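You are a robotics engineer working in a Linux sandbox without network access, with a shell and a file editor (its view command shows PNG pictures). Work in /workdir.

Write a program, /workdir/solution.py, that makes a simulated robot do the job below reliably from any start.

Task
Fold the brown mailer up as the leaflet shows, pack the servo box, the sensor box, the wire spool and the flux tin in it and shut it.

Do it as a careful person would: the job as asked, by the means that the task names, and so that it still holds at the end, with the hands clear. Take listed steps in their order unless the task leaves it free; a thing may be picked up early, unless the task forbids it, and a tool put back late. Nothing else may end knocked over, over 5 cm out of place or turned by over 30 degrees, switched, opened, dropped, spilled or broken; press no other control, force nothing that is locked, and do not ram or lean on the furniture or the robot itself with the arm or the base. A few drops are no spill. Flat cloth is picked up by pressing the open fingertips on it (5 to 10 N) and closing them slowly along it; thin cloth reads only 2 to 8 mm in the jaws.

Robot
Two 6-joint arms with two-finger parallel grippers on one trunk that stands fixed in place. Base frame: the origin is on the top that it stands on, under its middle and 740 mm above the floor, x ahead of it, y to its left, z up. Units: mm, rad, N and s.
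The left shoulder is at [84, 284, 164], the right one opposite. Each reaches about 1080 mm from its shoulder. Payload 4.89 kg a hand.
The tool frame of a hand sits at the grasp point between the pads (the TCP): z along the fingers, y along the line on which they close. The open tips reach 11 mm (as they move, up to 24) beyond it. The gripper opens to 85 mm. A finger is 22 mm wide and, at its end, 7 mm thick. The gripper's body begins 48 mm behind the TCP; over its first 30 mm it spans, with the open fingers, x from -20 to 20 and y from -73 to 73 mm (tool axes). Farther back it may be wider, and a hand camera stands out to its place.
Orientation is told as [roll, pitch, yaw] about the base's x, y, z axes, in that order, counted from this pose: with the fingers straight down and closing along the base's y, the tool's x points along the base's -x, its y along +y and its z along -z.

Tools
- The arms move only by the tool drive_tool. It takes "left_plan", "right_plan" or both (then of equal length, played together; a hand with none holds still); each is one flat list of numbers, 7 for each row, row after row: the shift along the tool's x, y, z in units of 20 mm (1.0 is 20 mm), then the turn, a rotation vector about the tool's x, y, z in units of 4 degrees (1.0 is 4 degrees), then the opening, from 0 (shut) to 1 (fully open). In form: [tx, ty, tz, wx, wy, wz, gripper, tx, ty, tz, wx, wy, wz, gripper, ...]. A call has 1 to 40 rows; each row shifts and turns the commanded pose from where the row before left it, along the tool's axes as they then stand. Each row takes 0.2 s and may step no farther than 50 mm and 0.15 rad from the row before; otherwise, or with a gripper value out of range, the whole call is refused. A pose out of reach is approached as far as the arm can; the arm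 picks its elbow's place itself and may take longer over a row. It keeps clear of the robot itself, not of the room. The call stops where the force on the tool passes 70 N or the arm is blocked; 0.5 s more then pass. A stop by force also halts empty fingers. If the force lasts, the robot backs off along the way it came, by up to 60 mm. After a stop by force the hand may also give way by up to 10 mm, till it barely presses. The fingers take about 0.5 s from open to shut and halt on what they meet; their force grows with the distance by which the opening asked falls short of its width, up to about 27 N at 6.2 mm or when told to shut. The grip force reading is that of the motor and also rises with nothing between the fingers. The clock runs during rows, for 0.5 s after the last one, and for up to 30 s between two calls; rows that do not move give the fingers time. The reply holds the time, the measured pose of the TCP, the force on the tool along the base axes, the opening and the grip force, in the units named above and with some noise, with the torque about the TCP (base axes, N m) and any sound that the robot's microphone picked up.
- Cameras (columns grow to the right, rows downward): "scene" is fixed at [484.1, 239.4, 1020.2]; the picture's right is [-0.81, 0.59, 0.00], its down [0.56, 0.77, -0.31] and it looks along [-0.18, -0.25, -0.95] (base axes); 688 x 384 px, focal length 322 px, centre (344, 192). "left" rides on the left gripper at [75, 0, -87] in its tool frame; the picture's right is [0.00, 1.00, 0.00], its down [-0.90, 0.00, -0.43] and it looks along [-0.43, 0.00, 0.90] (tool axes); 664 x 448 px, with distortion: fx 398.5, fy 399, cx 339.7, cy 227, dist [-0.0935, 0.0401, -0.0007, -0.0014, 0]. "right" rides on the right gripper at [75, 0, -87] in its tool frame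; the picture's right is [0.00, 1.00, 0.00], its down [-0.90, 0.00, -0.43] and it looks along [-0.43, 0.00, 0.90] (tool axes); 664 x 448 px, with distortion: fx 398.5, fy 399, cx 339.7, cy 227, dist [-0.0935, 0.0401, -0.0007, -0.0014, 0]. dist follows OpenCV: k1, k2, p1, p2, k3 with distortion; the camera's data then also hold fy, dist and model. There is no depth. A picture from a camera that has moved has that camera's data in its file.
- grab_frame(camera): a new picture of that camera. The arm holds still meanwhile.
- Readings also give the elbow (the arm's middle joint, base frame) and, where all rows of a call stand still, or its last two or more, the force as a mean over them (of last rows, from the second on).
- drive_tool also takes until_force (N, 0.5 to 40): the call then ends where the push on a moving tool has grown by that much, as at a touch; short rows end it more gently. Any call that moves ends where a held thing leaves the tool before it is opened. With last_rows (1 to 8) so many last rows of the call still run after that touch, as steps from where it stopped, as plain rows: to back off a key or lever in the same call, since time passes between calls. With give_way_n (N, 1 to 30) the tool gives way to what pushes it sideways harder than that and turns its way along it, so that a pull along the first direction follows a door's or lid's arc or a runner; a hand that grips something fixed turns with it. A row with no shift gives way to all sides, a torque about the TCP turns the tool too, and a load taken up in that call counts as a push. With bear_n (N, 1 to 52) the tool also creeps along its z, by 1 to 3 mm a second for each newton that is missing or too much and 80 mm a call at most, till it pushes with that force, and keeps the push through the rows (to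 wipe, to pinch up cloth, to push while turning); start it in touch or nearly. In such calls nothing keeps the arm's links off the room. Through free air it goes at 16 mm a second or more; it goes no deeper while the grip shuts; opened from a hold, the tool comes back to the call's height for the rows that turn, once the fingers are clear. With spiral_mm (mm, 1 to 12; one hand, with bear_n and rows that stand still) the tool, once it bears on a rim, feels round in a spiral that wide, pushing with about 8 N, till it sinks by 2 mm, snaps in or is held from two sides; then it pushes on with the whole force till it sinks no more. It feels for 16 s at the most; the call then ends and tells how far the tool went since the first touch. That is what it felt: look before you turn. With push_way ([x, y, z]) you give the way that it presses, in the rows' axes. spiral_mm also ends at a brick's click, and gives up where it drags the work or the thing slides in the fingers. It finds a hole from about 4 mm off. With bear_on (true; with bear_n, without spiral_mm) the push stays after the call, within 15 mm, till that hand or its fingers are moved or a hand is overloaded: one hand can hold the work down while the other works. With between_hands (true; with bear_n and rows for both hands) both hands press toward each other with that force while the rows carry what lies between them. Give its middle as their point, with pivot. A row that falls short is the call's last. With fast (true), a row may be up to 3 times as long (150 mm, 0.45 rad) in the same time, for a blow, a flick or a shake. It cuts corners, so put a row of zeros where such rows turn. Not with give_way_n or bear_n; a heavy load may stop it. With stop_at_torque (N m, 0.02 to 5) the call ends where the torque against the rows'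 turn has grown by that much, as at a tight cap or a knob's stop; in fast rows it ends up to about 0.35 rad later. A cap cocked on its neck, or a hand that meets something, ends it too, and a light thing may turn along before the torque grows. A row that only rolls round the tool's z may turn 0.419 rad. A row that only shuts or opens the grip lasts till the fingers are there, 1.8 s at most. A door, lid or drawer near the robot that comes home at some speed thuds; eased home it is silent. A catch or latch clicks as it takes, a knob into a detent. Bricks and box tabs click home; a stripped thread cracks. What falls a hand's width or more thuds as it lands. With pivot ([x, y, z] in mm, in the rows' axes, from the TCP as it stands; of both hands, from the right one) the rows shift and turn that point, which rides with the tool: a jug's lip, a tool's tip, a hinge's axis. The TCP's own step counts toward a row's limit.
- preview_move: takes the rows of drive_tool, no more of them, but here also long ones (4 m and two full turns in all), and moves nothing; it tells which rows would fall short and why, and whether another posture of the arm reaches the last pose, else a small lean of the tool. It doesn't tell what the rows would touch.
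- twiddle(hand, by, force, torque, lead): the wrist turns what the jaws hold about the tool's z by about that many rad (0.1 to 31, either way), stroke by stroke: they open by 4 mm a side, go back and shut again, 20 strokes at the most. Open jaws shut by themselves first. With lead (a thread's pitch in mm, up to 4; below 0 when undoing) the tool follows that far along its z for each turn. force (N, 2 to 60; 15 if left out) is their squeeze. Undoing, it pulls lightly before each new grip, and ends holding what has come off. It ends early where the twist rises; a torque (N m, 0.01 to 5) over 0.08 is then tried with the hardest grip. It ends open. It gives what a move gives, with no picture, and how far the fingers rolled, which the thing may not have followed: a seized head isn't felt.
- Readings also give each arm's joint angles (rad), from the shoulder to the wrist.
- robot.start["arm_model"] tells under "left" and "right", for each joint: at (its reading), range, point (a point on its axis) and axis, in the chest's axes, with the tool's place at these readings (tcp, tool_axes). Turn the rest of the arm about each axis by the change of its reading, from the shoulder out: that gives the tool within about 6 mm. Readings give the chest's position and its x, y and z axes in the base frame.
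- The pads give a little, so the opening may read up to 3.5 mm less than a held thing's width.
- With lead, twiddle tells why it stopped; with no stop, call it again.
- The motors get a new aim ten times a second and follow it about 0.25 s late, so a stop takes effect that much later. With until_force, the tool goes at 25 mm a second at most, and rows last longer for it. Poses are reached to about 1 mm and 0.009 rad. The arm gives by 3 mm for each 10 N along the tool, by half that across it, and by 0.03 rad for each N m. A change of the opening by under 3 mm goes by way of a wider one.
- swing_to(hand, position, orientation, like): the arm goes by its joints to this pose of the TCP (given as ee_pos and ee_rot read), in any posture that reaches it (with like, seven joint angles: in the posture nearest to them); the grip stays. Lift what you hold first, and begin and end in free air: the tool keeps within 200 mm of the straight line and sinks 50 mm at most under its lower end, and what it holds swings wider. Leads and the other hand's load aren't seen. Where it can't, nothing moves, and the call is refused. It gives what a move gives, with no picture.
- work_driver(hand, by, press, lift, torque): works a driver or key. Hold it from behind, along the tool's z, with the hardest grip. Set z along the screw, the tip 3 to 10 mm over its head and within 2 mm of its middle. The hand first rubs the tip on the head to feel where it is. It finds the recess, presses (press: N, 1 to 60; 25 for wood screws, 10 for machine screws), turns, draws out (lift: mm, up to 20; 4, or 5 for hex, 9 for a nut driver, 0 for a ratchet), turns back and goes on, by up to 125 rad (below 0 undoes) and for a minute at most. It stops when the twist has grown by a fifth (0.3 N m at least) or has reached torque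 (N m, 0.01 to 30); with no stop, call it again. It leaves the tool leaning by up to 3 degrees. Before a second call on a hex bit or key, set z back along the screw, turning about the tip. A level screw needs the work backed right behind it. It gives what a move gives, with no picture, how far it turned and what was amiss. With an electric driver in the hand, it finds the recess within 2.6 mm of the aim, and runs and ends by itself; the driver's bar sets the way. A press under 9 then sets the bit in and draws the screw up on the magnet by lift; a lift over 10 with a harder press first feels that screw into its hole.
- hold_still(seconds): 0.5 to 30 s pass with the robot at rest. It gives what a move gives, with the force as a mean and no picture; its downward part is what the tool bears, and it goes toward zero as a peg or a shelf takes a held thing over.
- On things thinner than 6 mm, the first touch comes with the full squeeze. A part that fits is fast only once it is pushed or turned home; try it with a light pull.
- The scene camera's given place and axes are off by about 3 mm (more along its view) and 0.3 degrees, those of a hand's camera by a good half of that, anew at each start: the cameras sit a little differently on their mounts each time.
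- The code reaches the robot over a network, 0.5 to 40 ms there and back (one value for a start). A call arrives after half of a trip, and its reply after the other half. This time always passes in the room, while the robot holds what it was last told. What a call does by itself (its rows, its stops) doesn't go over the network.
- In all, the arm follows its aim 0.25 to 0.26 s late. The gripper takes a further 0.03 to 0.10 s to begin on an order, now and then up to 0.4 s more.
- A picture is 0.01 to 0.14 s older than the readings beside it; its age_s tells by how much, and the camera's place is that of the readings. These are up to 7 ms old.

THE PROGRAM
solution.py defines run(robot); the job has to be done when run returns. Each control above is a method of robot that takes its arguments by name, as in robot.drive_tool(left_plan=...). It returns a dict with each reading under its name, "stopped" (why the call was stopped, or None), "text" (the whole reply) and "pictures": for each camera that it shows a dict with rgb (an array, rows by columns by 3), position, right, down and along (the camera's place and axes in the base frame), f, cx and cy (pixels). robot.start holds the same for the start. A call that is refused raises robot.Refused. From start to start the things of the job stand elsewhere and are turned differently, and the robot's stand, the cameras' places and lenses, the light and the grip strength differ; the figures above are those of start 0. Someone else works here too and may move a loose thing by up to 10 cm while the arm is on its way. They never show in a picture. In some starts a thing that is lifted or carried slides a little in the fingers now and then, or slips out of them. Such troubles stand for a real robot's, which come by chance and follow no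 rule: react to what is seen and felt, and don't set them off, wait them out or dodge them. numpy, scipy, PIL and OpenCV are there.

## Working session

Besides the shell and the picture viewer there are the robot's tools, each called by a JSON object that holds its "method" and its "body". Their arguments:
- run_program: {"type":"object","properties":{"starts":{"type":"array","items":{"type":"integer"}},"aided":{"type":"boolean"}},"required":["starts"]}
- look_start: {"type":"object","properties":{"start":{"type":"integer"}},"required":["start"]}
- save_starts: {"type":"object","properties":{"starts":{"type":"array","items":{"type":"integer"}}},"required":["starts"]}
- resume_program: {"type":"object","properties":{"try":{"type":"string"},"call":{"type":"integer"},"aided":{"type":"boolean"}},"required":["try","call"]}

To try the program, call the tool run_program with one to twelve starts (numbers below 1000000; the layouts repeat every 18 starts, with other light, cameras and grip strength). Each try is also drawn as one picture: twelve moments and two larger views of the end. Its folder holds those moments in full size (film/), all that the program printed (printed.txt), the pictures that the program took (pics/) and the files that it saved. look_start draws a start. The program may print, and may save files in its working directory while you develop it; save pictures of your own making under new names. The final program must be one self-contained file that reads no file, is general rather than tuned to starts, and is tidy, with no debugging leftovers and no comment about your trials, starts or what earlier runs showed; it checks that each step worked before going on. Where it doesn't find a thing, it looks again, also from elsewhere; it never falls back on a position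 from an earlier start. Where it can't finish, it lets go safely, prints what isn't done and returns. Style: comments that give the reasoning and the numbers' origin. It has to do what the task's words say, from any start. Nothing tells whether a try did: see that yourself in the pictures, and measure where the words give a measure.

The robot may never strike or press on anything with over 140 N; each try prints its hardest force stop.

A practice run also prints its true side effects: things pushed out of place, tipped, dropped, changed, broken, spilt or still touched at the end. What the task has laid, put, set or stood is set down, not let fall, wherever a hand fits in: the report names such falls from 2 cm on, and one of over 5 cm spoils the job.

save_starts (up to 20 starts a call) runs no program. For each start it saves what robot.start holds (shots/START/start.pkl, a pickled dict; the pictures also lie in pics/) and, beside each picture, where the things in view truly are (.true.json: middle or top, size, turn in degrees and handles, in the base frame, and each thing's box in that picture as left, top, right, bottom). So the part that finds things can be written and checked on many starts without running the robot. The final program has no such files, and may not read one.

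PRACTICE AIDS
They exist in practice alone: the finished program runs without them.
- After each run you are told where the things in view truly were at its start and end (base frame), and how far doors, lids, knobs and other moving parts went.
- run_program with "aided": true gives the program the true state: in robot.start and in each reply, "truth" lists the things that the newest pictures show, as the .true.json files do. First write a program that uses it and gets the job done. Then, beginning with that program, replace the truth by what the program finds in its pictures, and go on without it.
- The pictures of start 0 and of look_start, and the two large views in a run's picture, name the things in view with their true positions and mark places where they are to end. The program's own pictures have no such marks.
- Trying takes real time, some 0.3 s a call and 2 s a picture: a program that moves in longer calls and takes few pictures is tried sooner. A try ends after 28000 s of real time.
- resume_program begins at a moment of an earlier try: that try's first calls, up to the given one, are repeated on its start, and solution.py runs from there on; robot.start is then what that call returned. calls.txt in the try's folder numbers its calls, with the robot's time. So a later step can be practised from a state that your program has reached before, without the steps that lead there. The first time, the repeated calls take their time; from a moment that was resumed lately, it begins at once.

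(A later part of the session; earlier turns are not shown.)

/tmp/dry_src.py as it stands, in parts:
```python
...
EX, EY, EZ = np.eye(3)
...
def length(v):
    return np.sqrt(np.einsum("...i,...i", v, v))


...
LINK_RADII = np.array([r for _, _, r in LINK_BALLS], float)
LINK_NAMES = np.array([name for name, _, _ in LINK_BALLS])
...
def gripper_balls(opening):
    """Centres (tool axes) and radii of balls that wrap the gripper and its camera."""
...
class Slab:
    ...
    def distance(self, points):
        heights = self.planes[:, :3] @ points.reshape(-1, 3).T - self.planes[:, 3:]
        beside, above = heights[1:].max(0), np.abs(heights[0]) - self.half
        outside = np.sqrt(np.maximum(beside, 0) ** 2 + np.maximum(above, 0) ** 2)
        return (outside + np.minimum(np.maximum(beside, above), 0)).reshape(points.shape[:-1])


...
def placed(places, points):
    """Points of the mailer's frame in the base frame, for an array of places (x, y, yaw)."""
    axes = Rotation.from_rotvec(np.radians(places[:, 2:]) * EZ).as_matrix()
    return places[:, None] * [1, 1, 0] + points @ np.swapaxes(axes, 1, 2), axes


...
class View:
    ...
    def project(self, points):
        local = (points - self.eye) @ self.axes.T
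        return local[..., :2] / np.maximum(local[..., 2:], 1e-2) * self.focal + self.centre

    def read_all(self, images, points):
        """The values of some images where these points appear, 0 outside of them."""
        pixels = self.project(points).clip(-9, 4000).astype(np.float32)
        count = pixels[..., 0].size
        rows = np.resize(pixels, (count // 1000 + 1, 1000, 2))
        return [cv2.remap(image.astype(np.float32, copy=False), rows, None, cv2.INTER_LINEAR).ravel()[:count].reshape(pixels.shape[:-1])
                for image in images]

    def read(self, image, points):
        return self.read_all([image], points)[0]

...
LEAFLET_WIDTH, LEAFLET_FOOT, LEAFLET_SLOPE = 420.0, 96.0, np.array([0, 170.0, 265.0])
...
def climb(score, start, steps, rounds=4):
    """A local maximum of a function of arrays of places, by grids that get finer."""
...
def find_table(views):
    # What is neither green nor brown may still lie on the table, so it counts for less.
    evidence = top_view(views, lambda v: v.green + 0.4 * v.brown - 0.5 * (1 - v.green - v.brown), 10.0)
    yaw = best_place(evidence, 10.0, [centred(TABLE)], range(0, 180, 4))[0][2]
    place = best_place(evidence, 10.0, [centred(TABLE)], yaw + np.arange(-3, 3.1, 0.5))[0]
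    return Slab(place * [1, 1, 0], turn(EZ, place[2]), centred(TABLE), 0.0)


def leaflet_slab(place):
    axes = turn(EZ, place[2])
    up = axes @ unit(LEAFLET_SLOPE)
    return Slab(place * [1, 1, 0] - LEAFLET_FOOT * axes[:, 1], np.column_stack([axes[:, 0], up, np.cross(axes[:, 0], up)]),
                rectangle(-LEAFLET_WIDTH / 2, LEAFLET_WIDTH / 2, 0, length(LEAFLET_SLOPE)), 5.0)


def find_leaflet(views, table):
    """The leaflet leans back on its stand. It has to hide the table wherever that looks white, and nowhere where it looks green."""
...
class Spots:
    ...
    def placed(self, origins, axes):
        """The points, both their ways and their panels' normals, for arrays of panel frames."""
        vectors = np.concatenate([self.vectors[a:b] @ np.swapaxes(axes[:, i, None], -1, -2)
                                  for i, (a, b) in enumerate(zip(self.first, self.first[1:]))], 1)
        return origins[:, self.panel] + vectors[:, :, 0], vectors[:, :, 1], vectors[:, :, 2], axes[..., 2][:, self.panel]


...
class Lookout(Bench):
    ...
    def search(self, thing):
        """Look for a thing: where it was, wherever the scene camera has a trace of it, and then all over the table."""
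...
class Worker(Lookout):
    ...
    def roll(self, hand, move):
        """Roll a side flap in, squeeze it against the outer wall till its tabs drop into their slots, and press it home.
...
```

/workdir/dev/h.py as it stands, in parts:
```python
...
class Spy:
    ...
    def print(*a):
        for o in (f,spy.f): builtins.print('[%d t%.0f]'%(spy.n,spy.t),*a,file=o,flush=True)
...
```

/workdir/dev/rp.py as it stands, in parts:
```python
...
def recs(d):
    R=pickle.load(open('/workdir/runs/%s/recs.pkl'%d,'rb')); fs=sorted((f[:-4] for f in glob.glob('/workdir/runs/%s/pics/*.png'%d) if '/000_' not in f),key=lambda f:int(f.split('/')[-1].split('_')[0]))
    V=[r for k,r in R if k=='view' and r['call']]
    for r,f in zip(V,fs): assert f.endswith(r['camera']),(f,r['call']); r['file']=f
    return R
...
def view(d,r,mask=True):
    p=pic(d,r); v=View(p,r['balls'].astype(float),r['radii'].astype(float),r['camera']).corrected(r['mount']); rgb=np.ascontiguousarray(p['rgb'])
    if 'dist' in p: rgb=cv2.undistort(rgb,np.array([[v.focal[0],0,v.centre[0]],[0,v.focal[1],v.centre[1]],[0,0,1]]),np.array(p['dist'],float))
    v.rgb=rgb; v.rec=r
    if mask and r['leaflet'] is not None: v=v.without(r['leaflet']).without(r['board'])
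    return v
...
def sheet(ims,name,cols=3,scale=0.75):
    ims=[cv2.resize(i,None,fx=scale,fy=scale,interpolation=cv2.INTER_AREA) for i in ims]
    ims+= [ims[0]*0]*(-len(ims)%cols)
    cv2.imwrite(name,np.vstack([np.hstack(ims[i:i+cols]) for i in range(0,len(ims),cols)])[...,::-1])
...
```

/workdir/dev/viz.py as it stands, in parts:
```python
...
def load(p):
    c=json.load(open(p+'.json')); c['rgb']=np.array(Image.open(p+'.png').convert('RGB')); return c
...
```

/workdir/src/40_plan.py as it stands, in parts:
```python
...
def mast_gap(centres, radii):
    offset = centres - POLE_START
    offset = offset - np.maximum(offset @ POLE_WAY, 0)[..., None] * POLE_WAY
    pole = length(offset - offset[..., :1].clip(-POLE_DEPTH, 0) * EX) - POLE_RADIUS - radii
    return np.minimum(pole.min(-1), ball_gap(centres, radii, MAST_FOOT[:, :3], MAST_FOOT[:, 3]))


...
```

```bash
cd /workdir && cat > /tmp/t1.py <<'E'
exec(open('/workdir/dev/rp.py').read())
R=[r for k,r in recs('048_start47') if k=='view']
names=['g%d'%i for i in range(len(gripper_balls(0.)[1]))]+list(LINK_NAMES); n=len(names)
for r in R:
    if r['call'] in (133,) or 170<r['call']<181:
        B,rad=r['balls'].astype(float),r['radii'].astype(float); rad[n-len(LINK_RADII):n]=rad[-len(LINK_RADII):]=LINK_RADII
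        D=length(B[:n,None]-B[None,n:])-rad[:n,None]-rad[None,n:]
        i,j=np.unravel_index(D.argmin(),D.shape); D2=D[-len(LINK_RADII):,-len(LINK_RADII):]; a,b=np.unravel_index(D2.argmin(),D2.shape)
        print(r['call'],names[i],names[j],D.min(),LINK_NAMES[a],LINK_NAMES[b],D2.min(), 'mast',mast_gap(B[:n],rad[:n]),mast_gap(B[n:],rad[n:]))
    if r['call'] in (453,457):
        B,rad=r['balls'].astype(float),r['radii'].astype(float)
        for nm,pl in (('est',[528.1,141.3,-97]),('true0',[528,144,-100]),('true',[499,126,-106])):
            d=leaflet_slab(np.array(pl,float)).distance(B[n:])-rad[n:]; print(r['call'],nm,names[d.argmin()],d.min(),B[n:][d.argmin()])
E
python3 /tmp/t1.py; cat /tmp/dry_all.txt
```

```text
133 g29 g28 53.876557248569995 wrist1 flange 56.35164466314063 mast 48.900238037109375 83.60565185546875
453 est g2 26.666798433199403 [512.4 -67.3 232. ]
453 true0 g2 17.010638270722467 [512.4 -67.3 232. ]
453 true g4 -11.965553586219869 [508.7 -57.  242.8]
457 est g18 133.07982190929326 [447.5 -68.  346. ]
457 true0 g18 123.35479812622518 [447.5 -68.  346. ]
457 true g18 88.27704346857968 [447.5 -68.  346. ]
```

```bash
cd /workdir && cat > /tmp/t2.py <<'E'
exec(open('/workdir/dev/rp.py').read())
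def trued(views,place,reach):
    corners=np.array([(-.5,0),(.5,0),(.5,1),(-.5,1)]); t=(np.arange(20)+.5)[:,None,None]/20
    rim=(corners+t*(np.roll(corners,-1,0)-corners)).reshape(-1,2); out=np.tile([(0,-1),(1,0),(0,1),(-1,0)],(20,1))/[LEAFLET_WIDTH,length(LEAFLET_SLOPE)]
    def face(uv): return np.outer(uv[:,0],EX)*LEAFLET_WIDTH+np.outer(uv[:,1],LEAFLET_SLOPE)-LEAFLET_FOOT*EY
    def score(places):
        tot=0
        for by in reach:
            a,b=[placed(places,face(rim+s*by*out))[0] for s in (-1,1)]
            for v in views:
                (ga,fa),(gb,fb)=[v.read_all([v.green,v.free],x) for x in (a,b)]
                tot=tot+((gb-ga)*fa*fb).sum(1)
        return tot
    return climb(score,place,(6,6,2),4)
ims=[]
for d in sorted(glob.glob('/workdir/runs/04[58]_start*')):
    d=d.split('/')[-1]; RR=recs(d); R=[r for k,r in RR if k=='view']
    T=[t for r in R for t in r['truth'] if 'leaflet' in t['name']][:1]
    if not T: continue
    T=np.r_[T[0]['centre'][:2],T[0]['yaw']]
    n=[i for i,r in enumerate(R) if r['camera']=='scene' and r['call']][0]+1
    V=[view(d,r,False) for r in R[:n+6]]
    tb=find_table(V[:n]); p,s=find_leaflet(V[:n],tb)
    def err(p): return '%5.1f'%length(leaflet_slab(p).corners()-leaflet_slab(T).corners()).max()
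    p1=trued(V[:n],p,(2,4,8))[0]; p2=trued(V,p,(2,4,8))[0]
    print(d,n,err(p),err(p1),err(p2),(p1-T),(p2-T))
E
python3 /tmp/t2.py; cat /tmp/dry_all.txt
```

```text
045_start20 7   6.8   3.0   3.6 [-1.2  2.8  0. ] [ 1.   2.8 -0.2]
045_start21 7  14.4   3.8   3.3 [0.9 1.7 0.5] [0.9 0.9 0.5]
045_start26 7  10.8   8.8   9.3 [  6.4  -6.  360. ] [  7.2  -6.  360. ]
045_start28 7   7.7   2.9   2.9 [  1.8  -1.5 360.2] [  1.8  -1.5 360.2]
045_start29 7  10.8   6.2   6.2 [ -5.   -1.5 360.2] [ -5.   -1.5 360.2]
045_start32 7  15.0   9.6   6.1 [  4.6  -3.1 358.8] [  3.1  -3.9 359.5]
045_start33 7  11.7  13.2  10.1 [  8.5  -2.2 358.5] [  7.  -3. 359.]
045_start36 7   8.0   5.7   4.3 [3.5 3.2 0.2] [3.5 2.5 0. ]
045_start37 7   5.8   5.4   5.4 [  4.6  -2.9 360. ] [  4.6  -2.9 360. ]
048_start38 7   6.0   6.8   5.9 [ 5.8 -1.  -0.2] [ 5.  -0.2 -0.2]
048_start43 7  14.8   9.1   9.1 [ 2.2 -3.5 -1.2] [ 2.2 -3.5 -1.2]
048_start44 7   7.6  11.8  11.8 [  8.5  -8.2 360. ] [  8.5  -8.2 360. ]
048_start46 7   9.9   7.3   7.3 [  2.7  -6.  359.8] [  2.7  -6.  359.8]
048_start47 7  13.8   5.8   5.8 [ -3.6  -3.4 359.8] [ -3.6  -3.4 359.8]
048_start50 7   7.4   5.1   5.9 [  3.1  -1.1 359.5] [  3.9  -1.9 359.5]
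048_start51 7  17.6   6.9   6.9 [  4.9  -4.9 360. ] [  4.9  -4.1 359.8]
048_start52 7   6.4   6.8   5.5 [ -2.2  -4.5 360.5] [ -1.5  -4.5 360.2]
048_start55 7   4.1   6.8   6.8 [ -4.    1.  359.2] [ -4.    1.  359.2]
```

```bash
cd /workdir && cat > /tmp/t3.py <<'E'
exec(open('/workdir/dev/rp.py').read())
ims=[]
for d in ('048_start44','048_start47'):
    R=[r for k,r in recs(d) if k=='view']; T=[t for r in R for t in r['truth'] if 'leaflet' in t['name']][0]; T=np.r_[T['centre'][:2],T['yaw']]
    for r in R[4:7]:
        v=view(d,r,False); im=v.rgb.copy()
        cv2.polylines(im,[np.round(16*v.project(leaflet_slab(T).corners()).clip(-3000,3000)).astype(np.int32)],True,(255,0,0),1,cv2.LINE_AA,4)
        ims.append(cv2.resize(im,(664,448)))
sheet(ims,'/tmp/a.png',3,0.9)
E
python3 /tmp/t3.py
```

```text
(no output)
```

View /tmp/a.png

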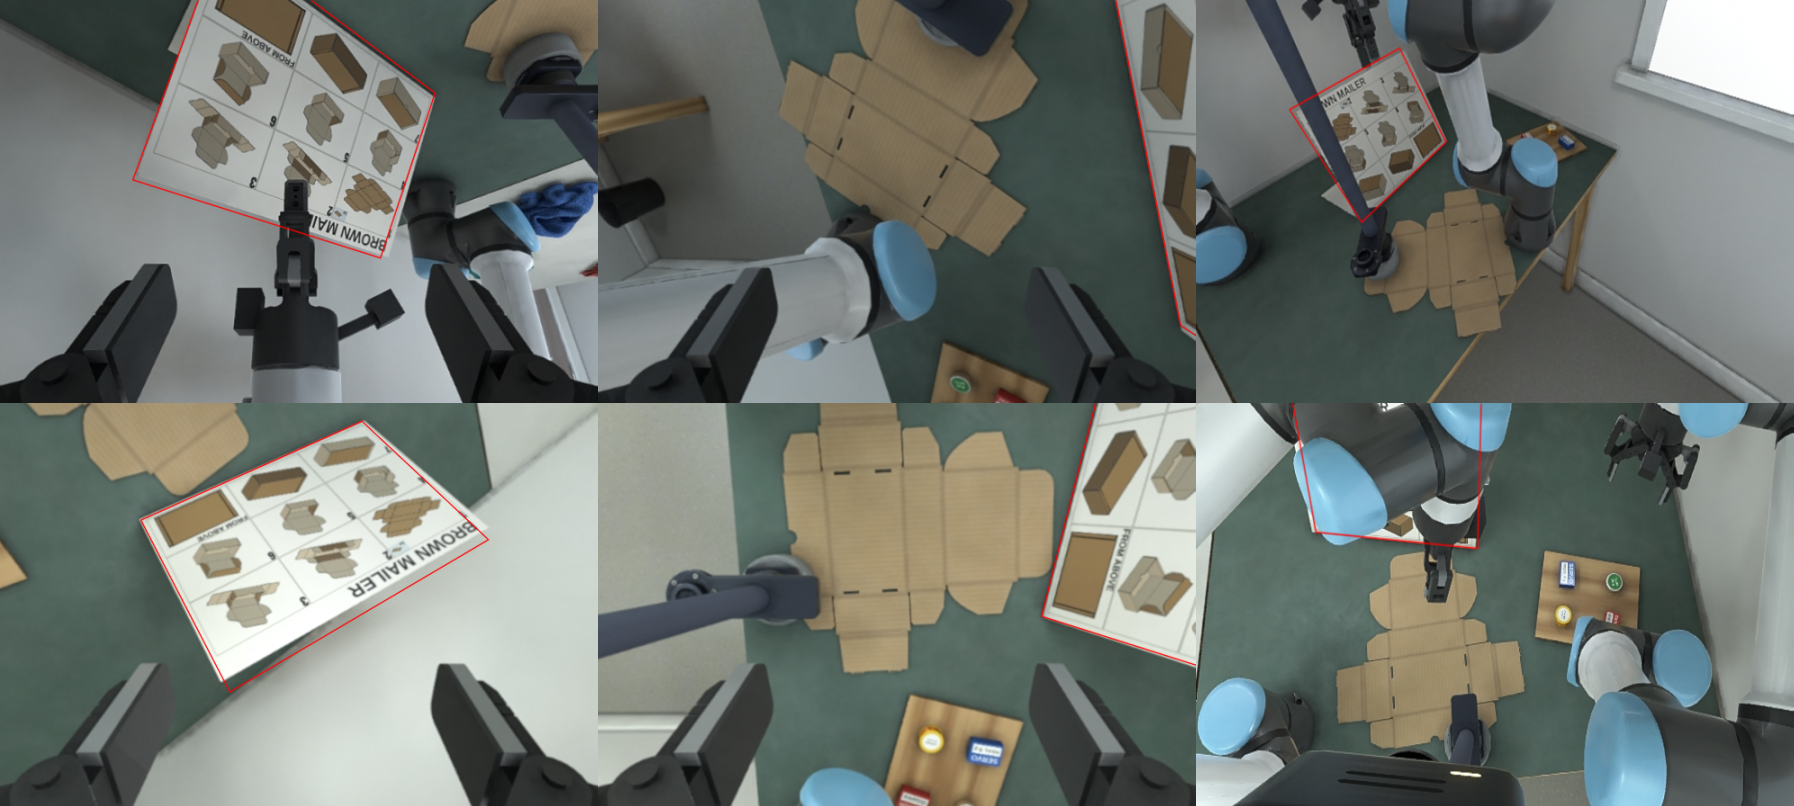

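```bash
cd /workdir && grep -v "judge\|things\|room " runs/048_start55/log.txt | cut -c1-170 | tail -42; cat /tmp/dry_all.txt; cat dev/fake.py
```

```text
[21 t65]     mounts [ 1.3  0.6 -0.9 -0.1  0.4 -0.8] [-0.9 -0.9  1.9  0.  -1.3  0.2]
[21 t65]     calibrated err [-1.2  0.1 -0.3]  
[21 t65]   slide left drag [  31.1 -216.2  -38.3] [-234.9    7.8  -38.3] 24
[24 t72]     glance m1.00 s0.00 moved [-0.5 -0.5  0. ] err [-1.3 -0.6 -0.3]  
[35 t93]     look err [-0.2 -0.3  0.1]  
[38 t98]     glance m0.90 s0.06 moved [ 0.8  0.7 -0. ] err [-0.   0.7  0. ]  
[46 t108]     glance m1.00 s0.00 moved [-0.2 -0.5 -0.1] err [ 0.1  0.2 -0.1]  
[47 t108]   prepared right [ -36.9 -105.9   69.3] [ 20.8   0.  -97.8] hold (array([ 4.5,  2.6, 25.2]), array([-22.4, -12.9, -96.6])) cpu 22 real 247 mem 248
[47 t108] start the front wall
[57 t128]     look err [-0.7 -0.2 -0.3] front=23(-0) 
[62 t134]     glance m0.97 s0.01 moved [1.1 0.1 0. ] err [ 0.1  0.5 -0.2]  
[70 t144]     glance m0.82 s0.00 moved [ 0.2 -0.2 -0.1] err [-0.2  1.3 -0.3]  
[71 t144]   prepared right [ -38.2 -124.    31.3] [ 34.2  24.3 -90.8] hold (array([29.6, 32.5, 25.2]), array([-12.9, -22.4, -96.6])) cpu 23 real 342 mem 248
[71 t144] fold the front wall
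[78 t172]     look err [-0.5 -0.3 -0.3] front=87(+0) fe+=-13(+1) fe-=-13(+0) 
[78 t172]   slide left clamp [  11.4 -144.9  -36.3] [ 151.4 -144.9   98.7] 10
[84 t187]     glance m0.98 s0.00 moved [-0.5 -0.8 -0.1] err [ 0.3 -0.6 -0.4]  
[90 t197] (the hands find no way to start the tuck flap)
[97 t215]     look err [-1.  -0.7 -0.5]  
[97 t215] (the hands find no way to start the tuck flap)
[101 t226]     look err [-0.9 -0.7 -0.5]  
[103 t233]     glance m0.12 s0.60 moved [0. 0. 0.] err [-0.9 -0.7 -0.5]  
[103 t233] (the mailer does not look as it did)
[107 t241]     look err [-1.2 -0.4 -0.5]  
[107 t241]   slide right clamp [ 151.6 -145.1   98.5] [-128.4  190.9  173.5] 15
[108 t251] (the right arm has no free way)
[111 t266]     look err [-0.2  0.2 -0.5]  
[113 t269]     glance m0.13 s0.61 moved [0. 0. 0.] err [-0.2  0.2 -0.5]  
[120 t278] (the right arm has no free way)
[126 t292]     look err [-0.9 -0.5 -0.5]  
[128 t298]     glance m0.11 s0.59 moved [0. 0. 0.] err [-0.9 -0.5 -0.5]  
[134 t305] Not finished: the right arm has no free way.
[134 t305] Not packed: servo box, sensor box, wire spool, flux tin
[134 t305] The mailer is not known to be shut.
[138 t313] END cpu 63 real 717 9405 2
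# kinematic stand-in for the robot: rows are followed exactly, no forces
import pickle,json,numpy as np
class Fake:
    class Refused(Exception): pass
    def __init__(s,S,start):
        s.S=S; s.start=pickle.load(open(f'/workdir/shots/{start}/start.pkl','rb')); T=[]
        for c in ('scene','left','right'): T+=json.load(open(f'/workdir/shots/{start}/pics/000_{c}.true.json'))['things']
        s.start['truth']=T; s.l=dict(s.start); s.t=0
    def drive_tool(s,**k):
        S=s.S; l=dict(s.l)
        for h in ('left','right'):
            if h+'_plan' not in k: continue
            p=np.array(l[h+'_ee_pos'],float); R=S.Rotation.from_euler('xyz',l[h+'_ee_rot']).as_matrix()@S.TOOL_DOWN
            rows=np.reshape(k[h+'_plan'],(-1,7)); assert len(rows)<=40
            for r in rows:
                assert np.linalg.norm(r[:3])*20<=50 and np.radians(np.linalg.norm(r[3:6])*4)<=.15
                p=p+R@r[:3]*20; R=R@S.Rotation.from_rotvec(np.radians(r[3:6]*4)).as_matrix()
            l[h+'_ee_pos']=p; l[h+'_ee_rot']=S.Rotation.from_matrix(R@S.TOOL_DOWN).as_euler('xyz'); l[h+'_gripper_width']=rows[-1,6]*85
            l[h+'_joint angles']=np.insert(S.inverse_kinematics(h,p,R)[0],2,0)
        l['time']+=len(rows)*.2+.5; s.l=l; return l
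    def grab_frame(s,camera): return s.start
```

```bash
cd /workdir && python3 - <<'E'
import glob,pickle,numpy as np,re
out={}
for d in sorted(glob.glob('runs/04[3-8]_start*')):
    s=int(d.split('start')[1])
    try: R=pickle.load(open(d+'/recs.pkl','rb'))
    except Exception: continue
    T={}
    for k,r in R[:12]:
        if k=='view':
            for t in r['truth']: T.setdefault(t['name'],t)
    if 'brown mailer' in T: out[s%18,s]=[(np.round(T[n]['centre'][:2]).tolist(),T[n]['yaw']) for n in T if n in('brown mailer','mailer leaflet')]
for k in sorted(out): print(k,out[k])
E
sed -n '/def wall(/,/class Spy/p' dev/x0.py | cut -c1-260 | head -40; cat /tmp/dry_all.txt
```

```text
(0, 0) [([306.0, -88.0], 73.0)]
(0, 36) [([306.0, -88.0], 73.0)]
(1, 1) [([367.0, 54.0], -42.0), ([32.0, -217.0], -38.0)]
(1, 37) [([-280.0, 7.0], 106.0)]
(1, 55) [([367.0, 54.0], -42.0), ([32.0, -217.0], -38.0)]
(2, 2) [([323.0, -148.0], 96.0)]
(2, 20) [([323.0, -148.0], 96.0)]
(2, 38) [([323.0, -148.0], 96.0)]
(3, 21) [([302.0, -85.0], 120.0), ([-181.0, -122.0], 97.0)]
(5, 5) [([302.0, -85.0], 62.0)]
(5, 23) [([302.0, -85.0], 62.0)]
(5, 41) [([302.0, -85.0], 62.0)]
(7, 7) [([212.0, -92.0], 62.0)]
(7, 43) [([212.0, -92.0], 62.0), ([-231.0, -79.0], 78.0)]
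(8, 26) [([13.0, -237.0], 5.0), ([367.0, 27.0], -37.0)]
(8, 44) [([13.0, -237.0], 5.0), ([367.0, 27.0], -37.0)]
(10, 28) [([21.0, -196.0], -24.0), ([341.0, 66.0], -41.0)]
(10, 46) [([21.0, -196.0], -24.0), ([341.0, 66.0], -41.0)]
(11, 11) [([126.0, 80.0], -87.0), ([528.0, 144.0], -100.0)]
(11, 29) [([528.0, 144.0], -100.0), ([126.0, 80.0], -87.0)]
(11, 47) [([126.0, 80.0], -87.0), ([528.0, 144.0], -100.0)]
(12, 12) [([200.0, -107.0], 127.0)]
(13, 31) [([62.0, -210.0], -40.0), ([402.0, 15.0], -58.0)]
(14, 32) [([361.0, 45.0], -56.0), ([56.0, -205.0], -65.0)]
(14, 50) [([56.0, -205.0], -65.0), ([361.0, 45.0], -56.0)]
(15, 33) [([32.0, -207.0], -16.0), ([352.0, 60.0], -32.0)]
(15, 51) [([352.0, 60.0], -32.0), ([32.0, -207.0], -16.0)]
(16, 52) [([527.0, 122.0], -86.0), ([149.0, -39.0], -96.0)]
def wall(point,inward):
    n=heading(inward); return Slab(np.array([*point,0.])-n*500,np.column_stack([np.cross(EZ,n),EZ,n]),rectangle(-3000,3000,-100,2000),500)
def leaflet_true(c,yaw):
    M=turn(EZ,yaw); up=unit(M@[0,170,265.]); x=M[:,0]
    return Slab(np.array([c[0],c[1],0])+M@[0,-96,0],np.column_stack([x,up,np.cross(x,up)]),rectangle(-212,212,0,318),5)
LAY={0:((306,-88,73),(-180,-100,90),(258,287,13),420),1:((32,-217,-38),(367,54,-42),(368,-481,127),'B'),2:((323,-148,96),(-176,-100,89),(234,256,-99),420),3:((302,-85,120),(-180,-100,105),(275,279,32),420),
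5:((302,-85,62),(-180,-20,90),(273,366,-10),420),6:((213,-89,70),(-228,-100,100),(238,346,-11),368),7:((212,-92,62),(-228,-100,85),(120,240,99),368),8:((13,-237,5),(367,27,-37),(414,-552,24),'B'),9:((252,-144,57),(-180,-100,90),(81,229,97),420),
10:((21,-196,-24),(341,66,-41),(450,-440,0),'B'),11:((126,80,-87),(528,144,-100),(254,-313,166),'C'),12:((200,-107,127),(-228,-100,90),(255,263,-100),368),13:((62,-210,-40),(402,15,-58),(400,-520,0),'B'),14:((56,-205,-65),(361,45,-56),(376,-535,73),'B'),
15:((32,-207,-16),(352,60,-32),(406,-560,148),'B'),16:((149,-39,-96),(527,122,-86),(264,-382,-29),'C'),17:((253,-73,103),(-228,-100,105),(208,251,-87),368)}
def true_room(k):
    m,l,bd,fam=LAY[k]; corner,inw={'B':((365,-810),45),'C':((-70,-590),0)}.get(fam) or ((fam,530),180)
    c=np.array([*corner,0.]); table=Slab(c,turn(EZ,inw),rectangle(0,850,0,1200),0)
    return Room(table,[wall(corner,inw+90),wall((c+850*heading(inw))[:2],inw+180)],[leaflet_true(l,l[2]),Slab([bd[0],bd[1],13],turn(EZ,bd[2]),rectangle(-95,95,-120,120),14)])
class Spy:
```

```bash
cd /workdir && python3 - <<'E'
import glob,re
for d in sorted(glob.glob('runs/04[58]_start*')):
    L=open(d+'/log.txt').read().split('\n')
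    for i,l in enumerate(L):
        if 'look err' in l or 'LOOK FAILED' in l:
            j=i-1
            while j>0 and 'judge' not in L[j]: j-=1
            m=re.search(r'match (\S+) stray (\S+)',L[j]); a,b=float(m[1]),float(m[2])
            if a<0.72 or b>0.1 or ('BAD' in l and '47' not in d): print(d[5:],a,b,L[j].split('judge')[1].split(']')[0],l[:130])
E
tail -22 runs/048_start51/log.txt | cut -c1-200
```

```text
045_start21 0.97 0.01  [166, 168 [168 t379]     look err [-0.6 -2.   0.5] back=70(+1) be-=90(+11) BAD
045_start21 0.95 0.01  [177 [177 t412]     look err [-0.2  2.3  0.6] front=90(+1) fe-=93(+4) be-=90(+11) BAD
045_start21 0.96 0.0  [197 [197 t471]     look err [-1.7 -2.   0.5] back=70(-0) be+=93(+3) be-=90(+11) BAD
045_start21 0.98 0.0  [206 [206 t502]     look err [0.6 2.9 0.3] front=90(+1) fe+=91(+2) be-=90(+11) BAD
045_start21 0.97 0.0  [218 [218 t531]     look err [1.6 2.9 0.8] o+=48(+0) be-=90(+11) BAD
045_start21 0.84 0.0  [223 [223 t570]     look err [-1.4 -1.   0.4] be-=89(+11) BAD
045_start23 0.92 0.05  [516 [516 t1183]     look err [-0.6  0.1  0.6] lid=91(-93) tuck=88(-68) BAD
045_start23 0.86 0.1  [523 [523 t1203]     look err [0.9 0.9 0.7] lid=91(-93) tuck=88(-68) BAD
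045_start23 0.84 0.05  [535 [536 t1241]     look err [ 0.4 -1.  -0.2] back=91(+12) lid=91(-93) tuck=88(-69) BAD
045_start23 0.89 0.06  [538 [538 t1245]     look err [ 2.5 -2.8 -0.4] back=91(+10) lid=91(-94) tuck=88(-69) BAD
045_start23 0.92 0.05  [540 [541 t1248]     look err [ 3.1  0.3 -0.3] lid=91(-84) tuck=88(-89) BAD
045_start23 0.83 0.06  [553 [553 t1284]     look err [-1.3  0.5 -0. ] lid=91(-84) tuck=88(-89) BAD
045_start26 0.89 0.0  [232 [232 t492]     look err [ 0.  -1.  -0.1] back=43(-10) lid=1(+14) tuck=30(-5) BAD
045_start26 0.94 0.0  [316 [316 t721]     look err [-0.5  0.1 -0. ] back=72(+0) be+=88(-87) BAD
045_start26 0.96 0.0  [325 [325 t750]     look err [-0.6  0.3 -0. ] back=71(+1) be+=88(-86) BAD
045_start26 0.96 0.0  [334 [334 t779]     look err [-0.6  0.5 -0. ] back=71(+1) be+=90(-88) BAD
045_start26 0.95 0.0  [351 [351 t823]     look err [-0.3 -0.2 -0.3] back=71(+1) be+=90(-87) BAD
045_start26 0.97 0.0  [368 [368 t867]     look err [-0.1 -0.3  0.4] back=71(+1) be+=91(-88) BAD
045_start28 0.95 0.0  [127 [127 t307]     look err [-0.6  1.7  0.4] back=44(-8) lid=1(+12) tuck=25(+0) BAD
045_start28 0.98 0.0  [513 [513 t1218]     look err [ 1.1  0.4 -0.1] lid=92(-16) tuck=87(+4) BAD
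045_start28 0.95 0.0  [519 [519 t1227]     look err [-2.9 -0.5 -0.1] lid=92(-15) tuck=87(+5) BAD
045_start28 0.95 0.0  [521 [521 t1229]     look err [-2.9 -0.7 -0.1] lid=92(-15) tuck=87(+5) BAD
045_start28 0.95 0.0  [523 [523 t1230]     look err [-2.9 -0.7 -0.1] lid=92(-15) tuck=87(+5) BAD
045_start28 0.95 0.0  [525 [525 t1232]     look err [-2.5 -0.5 -0. ] lid=92(-14) tuck=87(+5) BAD
045_start29 0.93 0.0  [191 [191 t481]     look err [-0.4  1.1 -0.3] back=68(+2) fe+=-10(+10) be+=89(-1) BAD
045_start29 0.99 0.0  [210 [210 t527]     look err [-0.4 -0.2 -0.2] back=71(+2) fe+=-10(+10) be-=87(+1) BAD
045_start29 0.88 0.06  [523 [523 t1195]     look err [1.8 0.6 0.2] lid=91(-114) tuck=88(-47) BAD
045_start29 0.9 0.1  [541 [542 t1221]     look err [-0.7 -2.   0.2] back=91(-34) lid=91(-105) tuck=88(-47) BAD
045_start29 0.94 0.1  [554 [554 t1252]     look err [ 1.7 -1.5  0.4] back=91(-34) lid=91(-105) tuck=88(-47) BAD
045_start29 0.93 0.11  [565 [565 t1277]     look err [ 1.4 -2.   0.5] front=85(+4) back=91(-34) lid=91(-105) tuck=88(-47) BAD
045_start29 0.9 0.1  [576 [577 t1302]     look err [ 2.3 -2.4 -0.1] back=91(-20) lid=91(-102) tuck=88(-47) BAD
045_start29 0.87 0.08  [595, 597, 600 [601 t1361]     look err [ 1.8 -2.1  0.6] lid=90(-85) tuck=89(-67) BAD
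045_start29 0.93 0.11  [611 [611 t1387]     look err [ 1.6 -1.4  0.4] lid=90(-84) tuck=89(-68) BAD
045_start29 0.93 0.13  [622 [622 t1412]     look err [ 2.1 -1.8  0.6] lid=91(-85) tuck=88(-67) BAD
045_start29 0.81 0.07  [634 [635 t1447]     look err [-0.8 -1.3 -0.2] front=86(+4) back=91(+12) lid=91(-87) tuck=88(-82) BAD
045_start29 0.8 0.07  [637 [637 t1450]     look err [-1.  -1.5 -0.2] front=86(+4) back=91(+13) lid=91(-86) tuck=88(-81) BAD
045_start29 0.81 0.07  [639 [639 t1453]     look err [-0.8 -1.8 -0.2] front=86(+4) back=91(+13) lid=91(-86) tuck=88(-81) BAD
045_start32 0.89 0.01  [142 [142 t349]     look err [-0.2  0.5  0.2] back=44(-8) lid=1(+12) tuck=30(-4) BAD
045_start33 0.91 0.0  [114 [115 t265]     look err [ 0.8 -1.3  0.5] fe-=26(-38) BAD
045_start33 0.82 0.0  [144 [144 t345]     look err [-0.6 -1.   0.6] back=43(-10) lid=1(+15) tuck=28(-5) fe-=20(-31) BAD
045_start33 0.89 0.0  [165 [166 t403]     look err [-1.3  0.7 -0. ] back=80(+0) lid=-25(-1) tuck=22(-0) be+=-9(+0) fe-=20(-31) be-=-7(-1) BAD
045_start33 0.91 0.0  [182, 184 [184 t454]     look err [-0.9  0.2  0.1] back=73(+1) be+=88(+0) fe-=20(-31) BAD
045_start33 0.84 0.02  [196 [196 t496]     look err [-0.4  0.1  0.1] front=90(-1) fe+=87(+5) fe-=20(-30) BAD
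045_start33 0.89 0.01  [216 [216 t553]     look err [-1.   0.4 -0.2] back=73(+0) fe+=87(+5) fe-=20(-31) be-=88(-89) BAD
045_start33 0.88 0.01  [225 [225 t583]     look err [-0.7  0.1 -0.3] back=71(-0) fe+=87(+5) fe-=20(-31) be-=88(+3) BAD
045_start36 0.94 0.0  [294 [294 t710]     look err [ 0.1 -4.9  0.2] front=86(+5) back=90(-2) o+=90(+0) t+=90(+0) i+=90(+0) fe-=88(+9) BAD
045_start36 0.88 0.04  [568 [568 t1281]     look err [0.2 1.7 0.4] lid=91(-32) tuck=88(+40) w+=94(-5) BAD
045_start36 0.92 0.04  [591 [591 t1338]     look err [-1.4  0.5 -0.2] lid=91(-46) tuck=88(+53) w+=94(-5) BAD
045_start36 0.86 0.08  [596 [596 t1344]     look err [-1.2  0.1 -0.3] lid=91(-46) w+=94(-5) BAD
045_start36 0.86 0.08  [598 [598 t1346]     look err [-1.4 -0.1 -0.3] lid=91(-46) w+=94(-5) BAD
045_start36 0.86 0.08  [600 [600 t1348]     look err [-1.1 -0.1 -0.3] lid=91(-46) w+=94(-5) BAD
045_start36 0.86 0.08  [602 [602 t1349]     look err [-1.  -0.2 -0.3] lid=91(-45) w+=94(-5) BAD
045_start36 0.86 0.08  [604 [604 t1351]     look err [-1.3 -0.3 -0.3] lid=91(-45) w+=94(-5) BAD
045_start37 0.87 0.0  [157 [157 t354]     look err [0.7 0.4 0.4] back=44(-7) lid=1(+11) tuck=29(-4) BAD
045_start37 0.96 0.0  [426, 428 [428 t925]     look err [ 0.6 -1.7 -0.2] back=79(+0) be+=87(+5) o+=41(-1) t+=40(-16) i+=70(+21) BAD
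045_start37 0.99 0.0  [473 [473 t1001]     look err [ 0.4 -2.4  0. ] back=80(-2) be+=87(+5) o+=52(+3) t+=40(-30) i+=71(+19) BAD
045_start37 0.99 0.0  [515 [515 t1069]     look err [ 0.7 -3.3 -0.6] back=80(-2) be+=87(+5) o+=51(+5) t+=41(-41) i+=72(+28) BAD
048_start38 0.99 0.01  [128 [128 t283]     look err [0.5 0.2 0.3] back=43(-11) lid=1(+16) tuck=28(-5) BAD
048_start38 0.93 0.0  [145 [145 t308]     look err [ 0.3 -0.6  0.2] back=42(-9) lid=1(+16) tuck=28(-5) BAD
048_start44 0.89 0.0  [232 [232 t476]     look err [-0.8 -0.6 -0.1] back=42(-11) lid=1(+17) tuck=31(-6) BAD
048_start44 0.97 0.0  [330 [330 t714]     look err [-2.4 -0.5 -0.6] back=78(-3) fe-=87(+5) be-=82(+16) BAD
048_start44 0.87 0.0  [356 [356 t770]     look err [-0.6 -1.3 -0.2] o+=48(+1) fe-=87(+5) be-=82(+16) BAD
048_start44 0.98 0.0  [411 [411 t867]     look err [ 0.9  3.8 -0.6] back=88(+1) tuck=26(+8) o+=90(+0) t+=93(-3) i+=90(+0) fe-=87(+5) be-=82(+15) BAD
048_start44 0.91 0.01  [431 [431 t915]     look err [-0.3  1.4  0.6] tuck=26(+7) be-=84(+13) o-=48(+0) BAD
048_start46 0.58 0.14  [236, 239, 242 [243 t551]     look err [-0.9  0.1  0. ] back=70(+2) be-=88(+1) 
048_start50 0.99 0.02  [270 [270 t590]     look err [0.1 1.  0.3] back=80(+7) lid=-24(-12) tuck=21(+8) be+=-6(+0) be-=-4(-5) BAD
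048_start51 0.88 0.01  [556, 559, 562 [563 t1224]     look err [ -51.4 -267.6  -11.6]  BAD
048_start51 0.01 0.88  [569, 572, 575 [576 t1258]     LOOK FAILED the mailer cannot be made out
[543 t1172]       judge [543] right match 0.96 stray 0.00 sig [0.9 0.8 0.5] [0.0, 0.0, 0.0, 1.3] 0.5s
[543 t1172]     look err [ 0.6  1.6 -0.7] back=87(+0) o+=90(+0) t+=90(+0) i+=90(+0) 
[543 t1172] pack the servo box
[543 t1172]   slide right clamp [-250.9  -14.7 -155.7] [ 281.1 -154.7 -110.7] 21
[546 t1178]     glance m0.99 s0.00 moved [-1.4 -0.4  0.1] err [ 2.   1.4 -0.6]  
[551 t1192] (the right arm fell short)
[557 t1201]       judge [556] right match 1.00 stray 0.00 sig [10. 10.  4.] [] 5.4s
[560 t1210]       judge [556, 559] right match 0.68 stray 0.15 sig [10. 10.  4.] [] 7.2s
[563 t1224]       judge [556, 559, 562] right match 0.88 stray 0.01 sig [10. 10.  4.] [] 6.4s
[563 t1224]     look err [ -51.4 -267.6  -11.6]  BAD
[565 t1242]     things 565 left serv [ 0.1 -0.5 -0.2  0. ] sens MISSED wire [ 0.8 -0.7  0.   0. ] flux [ 0.7  0.3  0.  -0.5]
[565 t1242]   slide left clamp [ -42.3   44.9 -137.6] [ 237.7 -123.1  147.4] 12
[567 t1250]     glance m0.05 s0.83 moved [0. 0. 0.] err [ -51.4 -267.6  -11.6]  BAD
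[567 t1250] (the mailer does not look as it did)
[570 t1253]       judge [569] left match 0.03 stray 0.81 sig [4.8 5.8 2.2] [] 0.9s
[573 t1255]       judge [569, 572] left match 0.02 stray 0.86 sig [4.2 5.5 2.2] [] 1.3s
[576 t1258]       judge [569, 572, 575] left match 0.01 stray 0.88 sig [3.9 5.2 2.2] [] 1.9s
[576 t1258]     LOOK FAILED the mailer cannot be made out
[576 t1258] Not finished: the mailer cannot be made out.
[576 t1258] Not packed: servo box, sensor box, wire spool, flux tin
[576 t1258] The mailer is not known to be shut.
[576 t1258] END cpu 125 real 3108 9427 2
```

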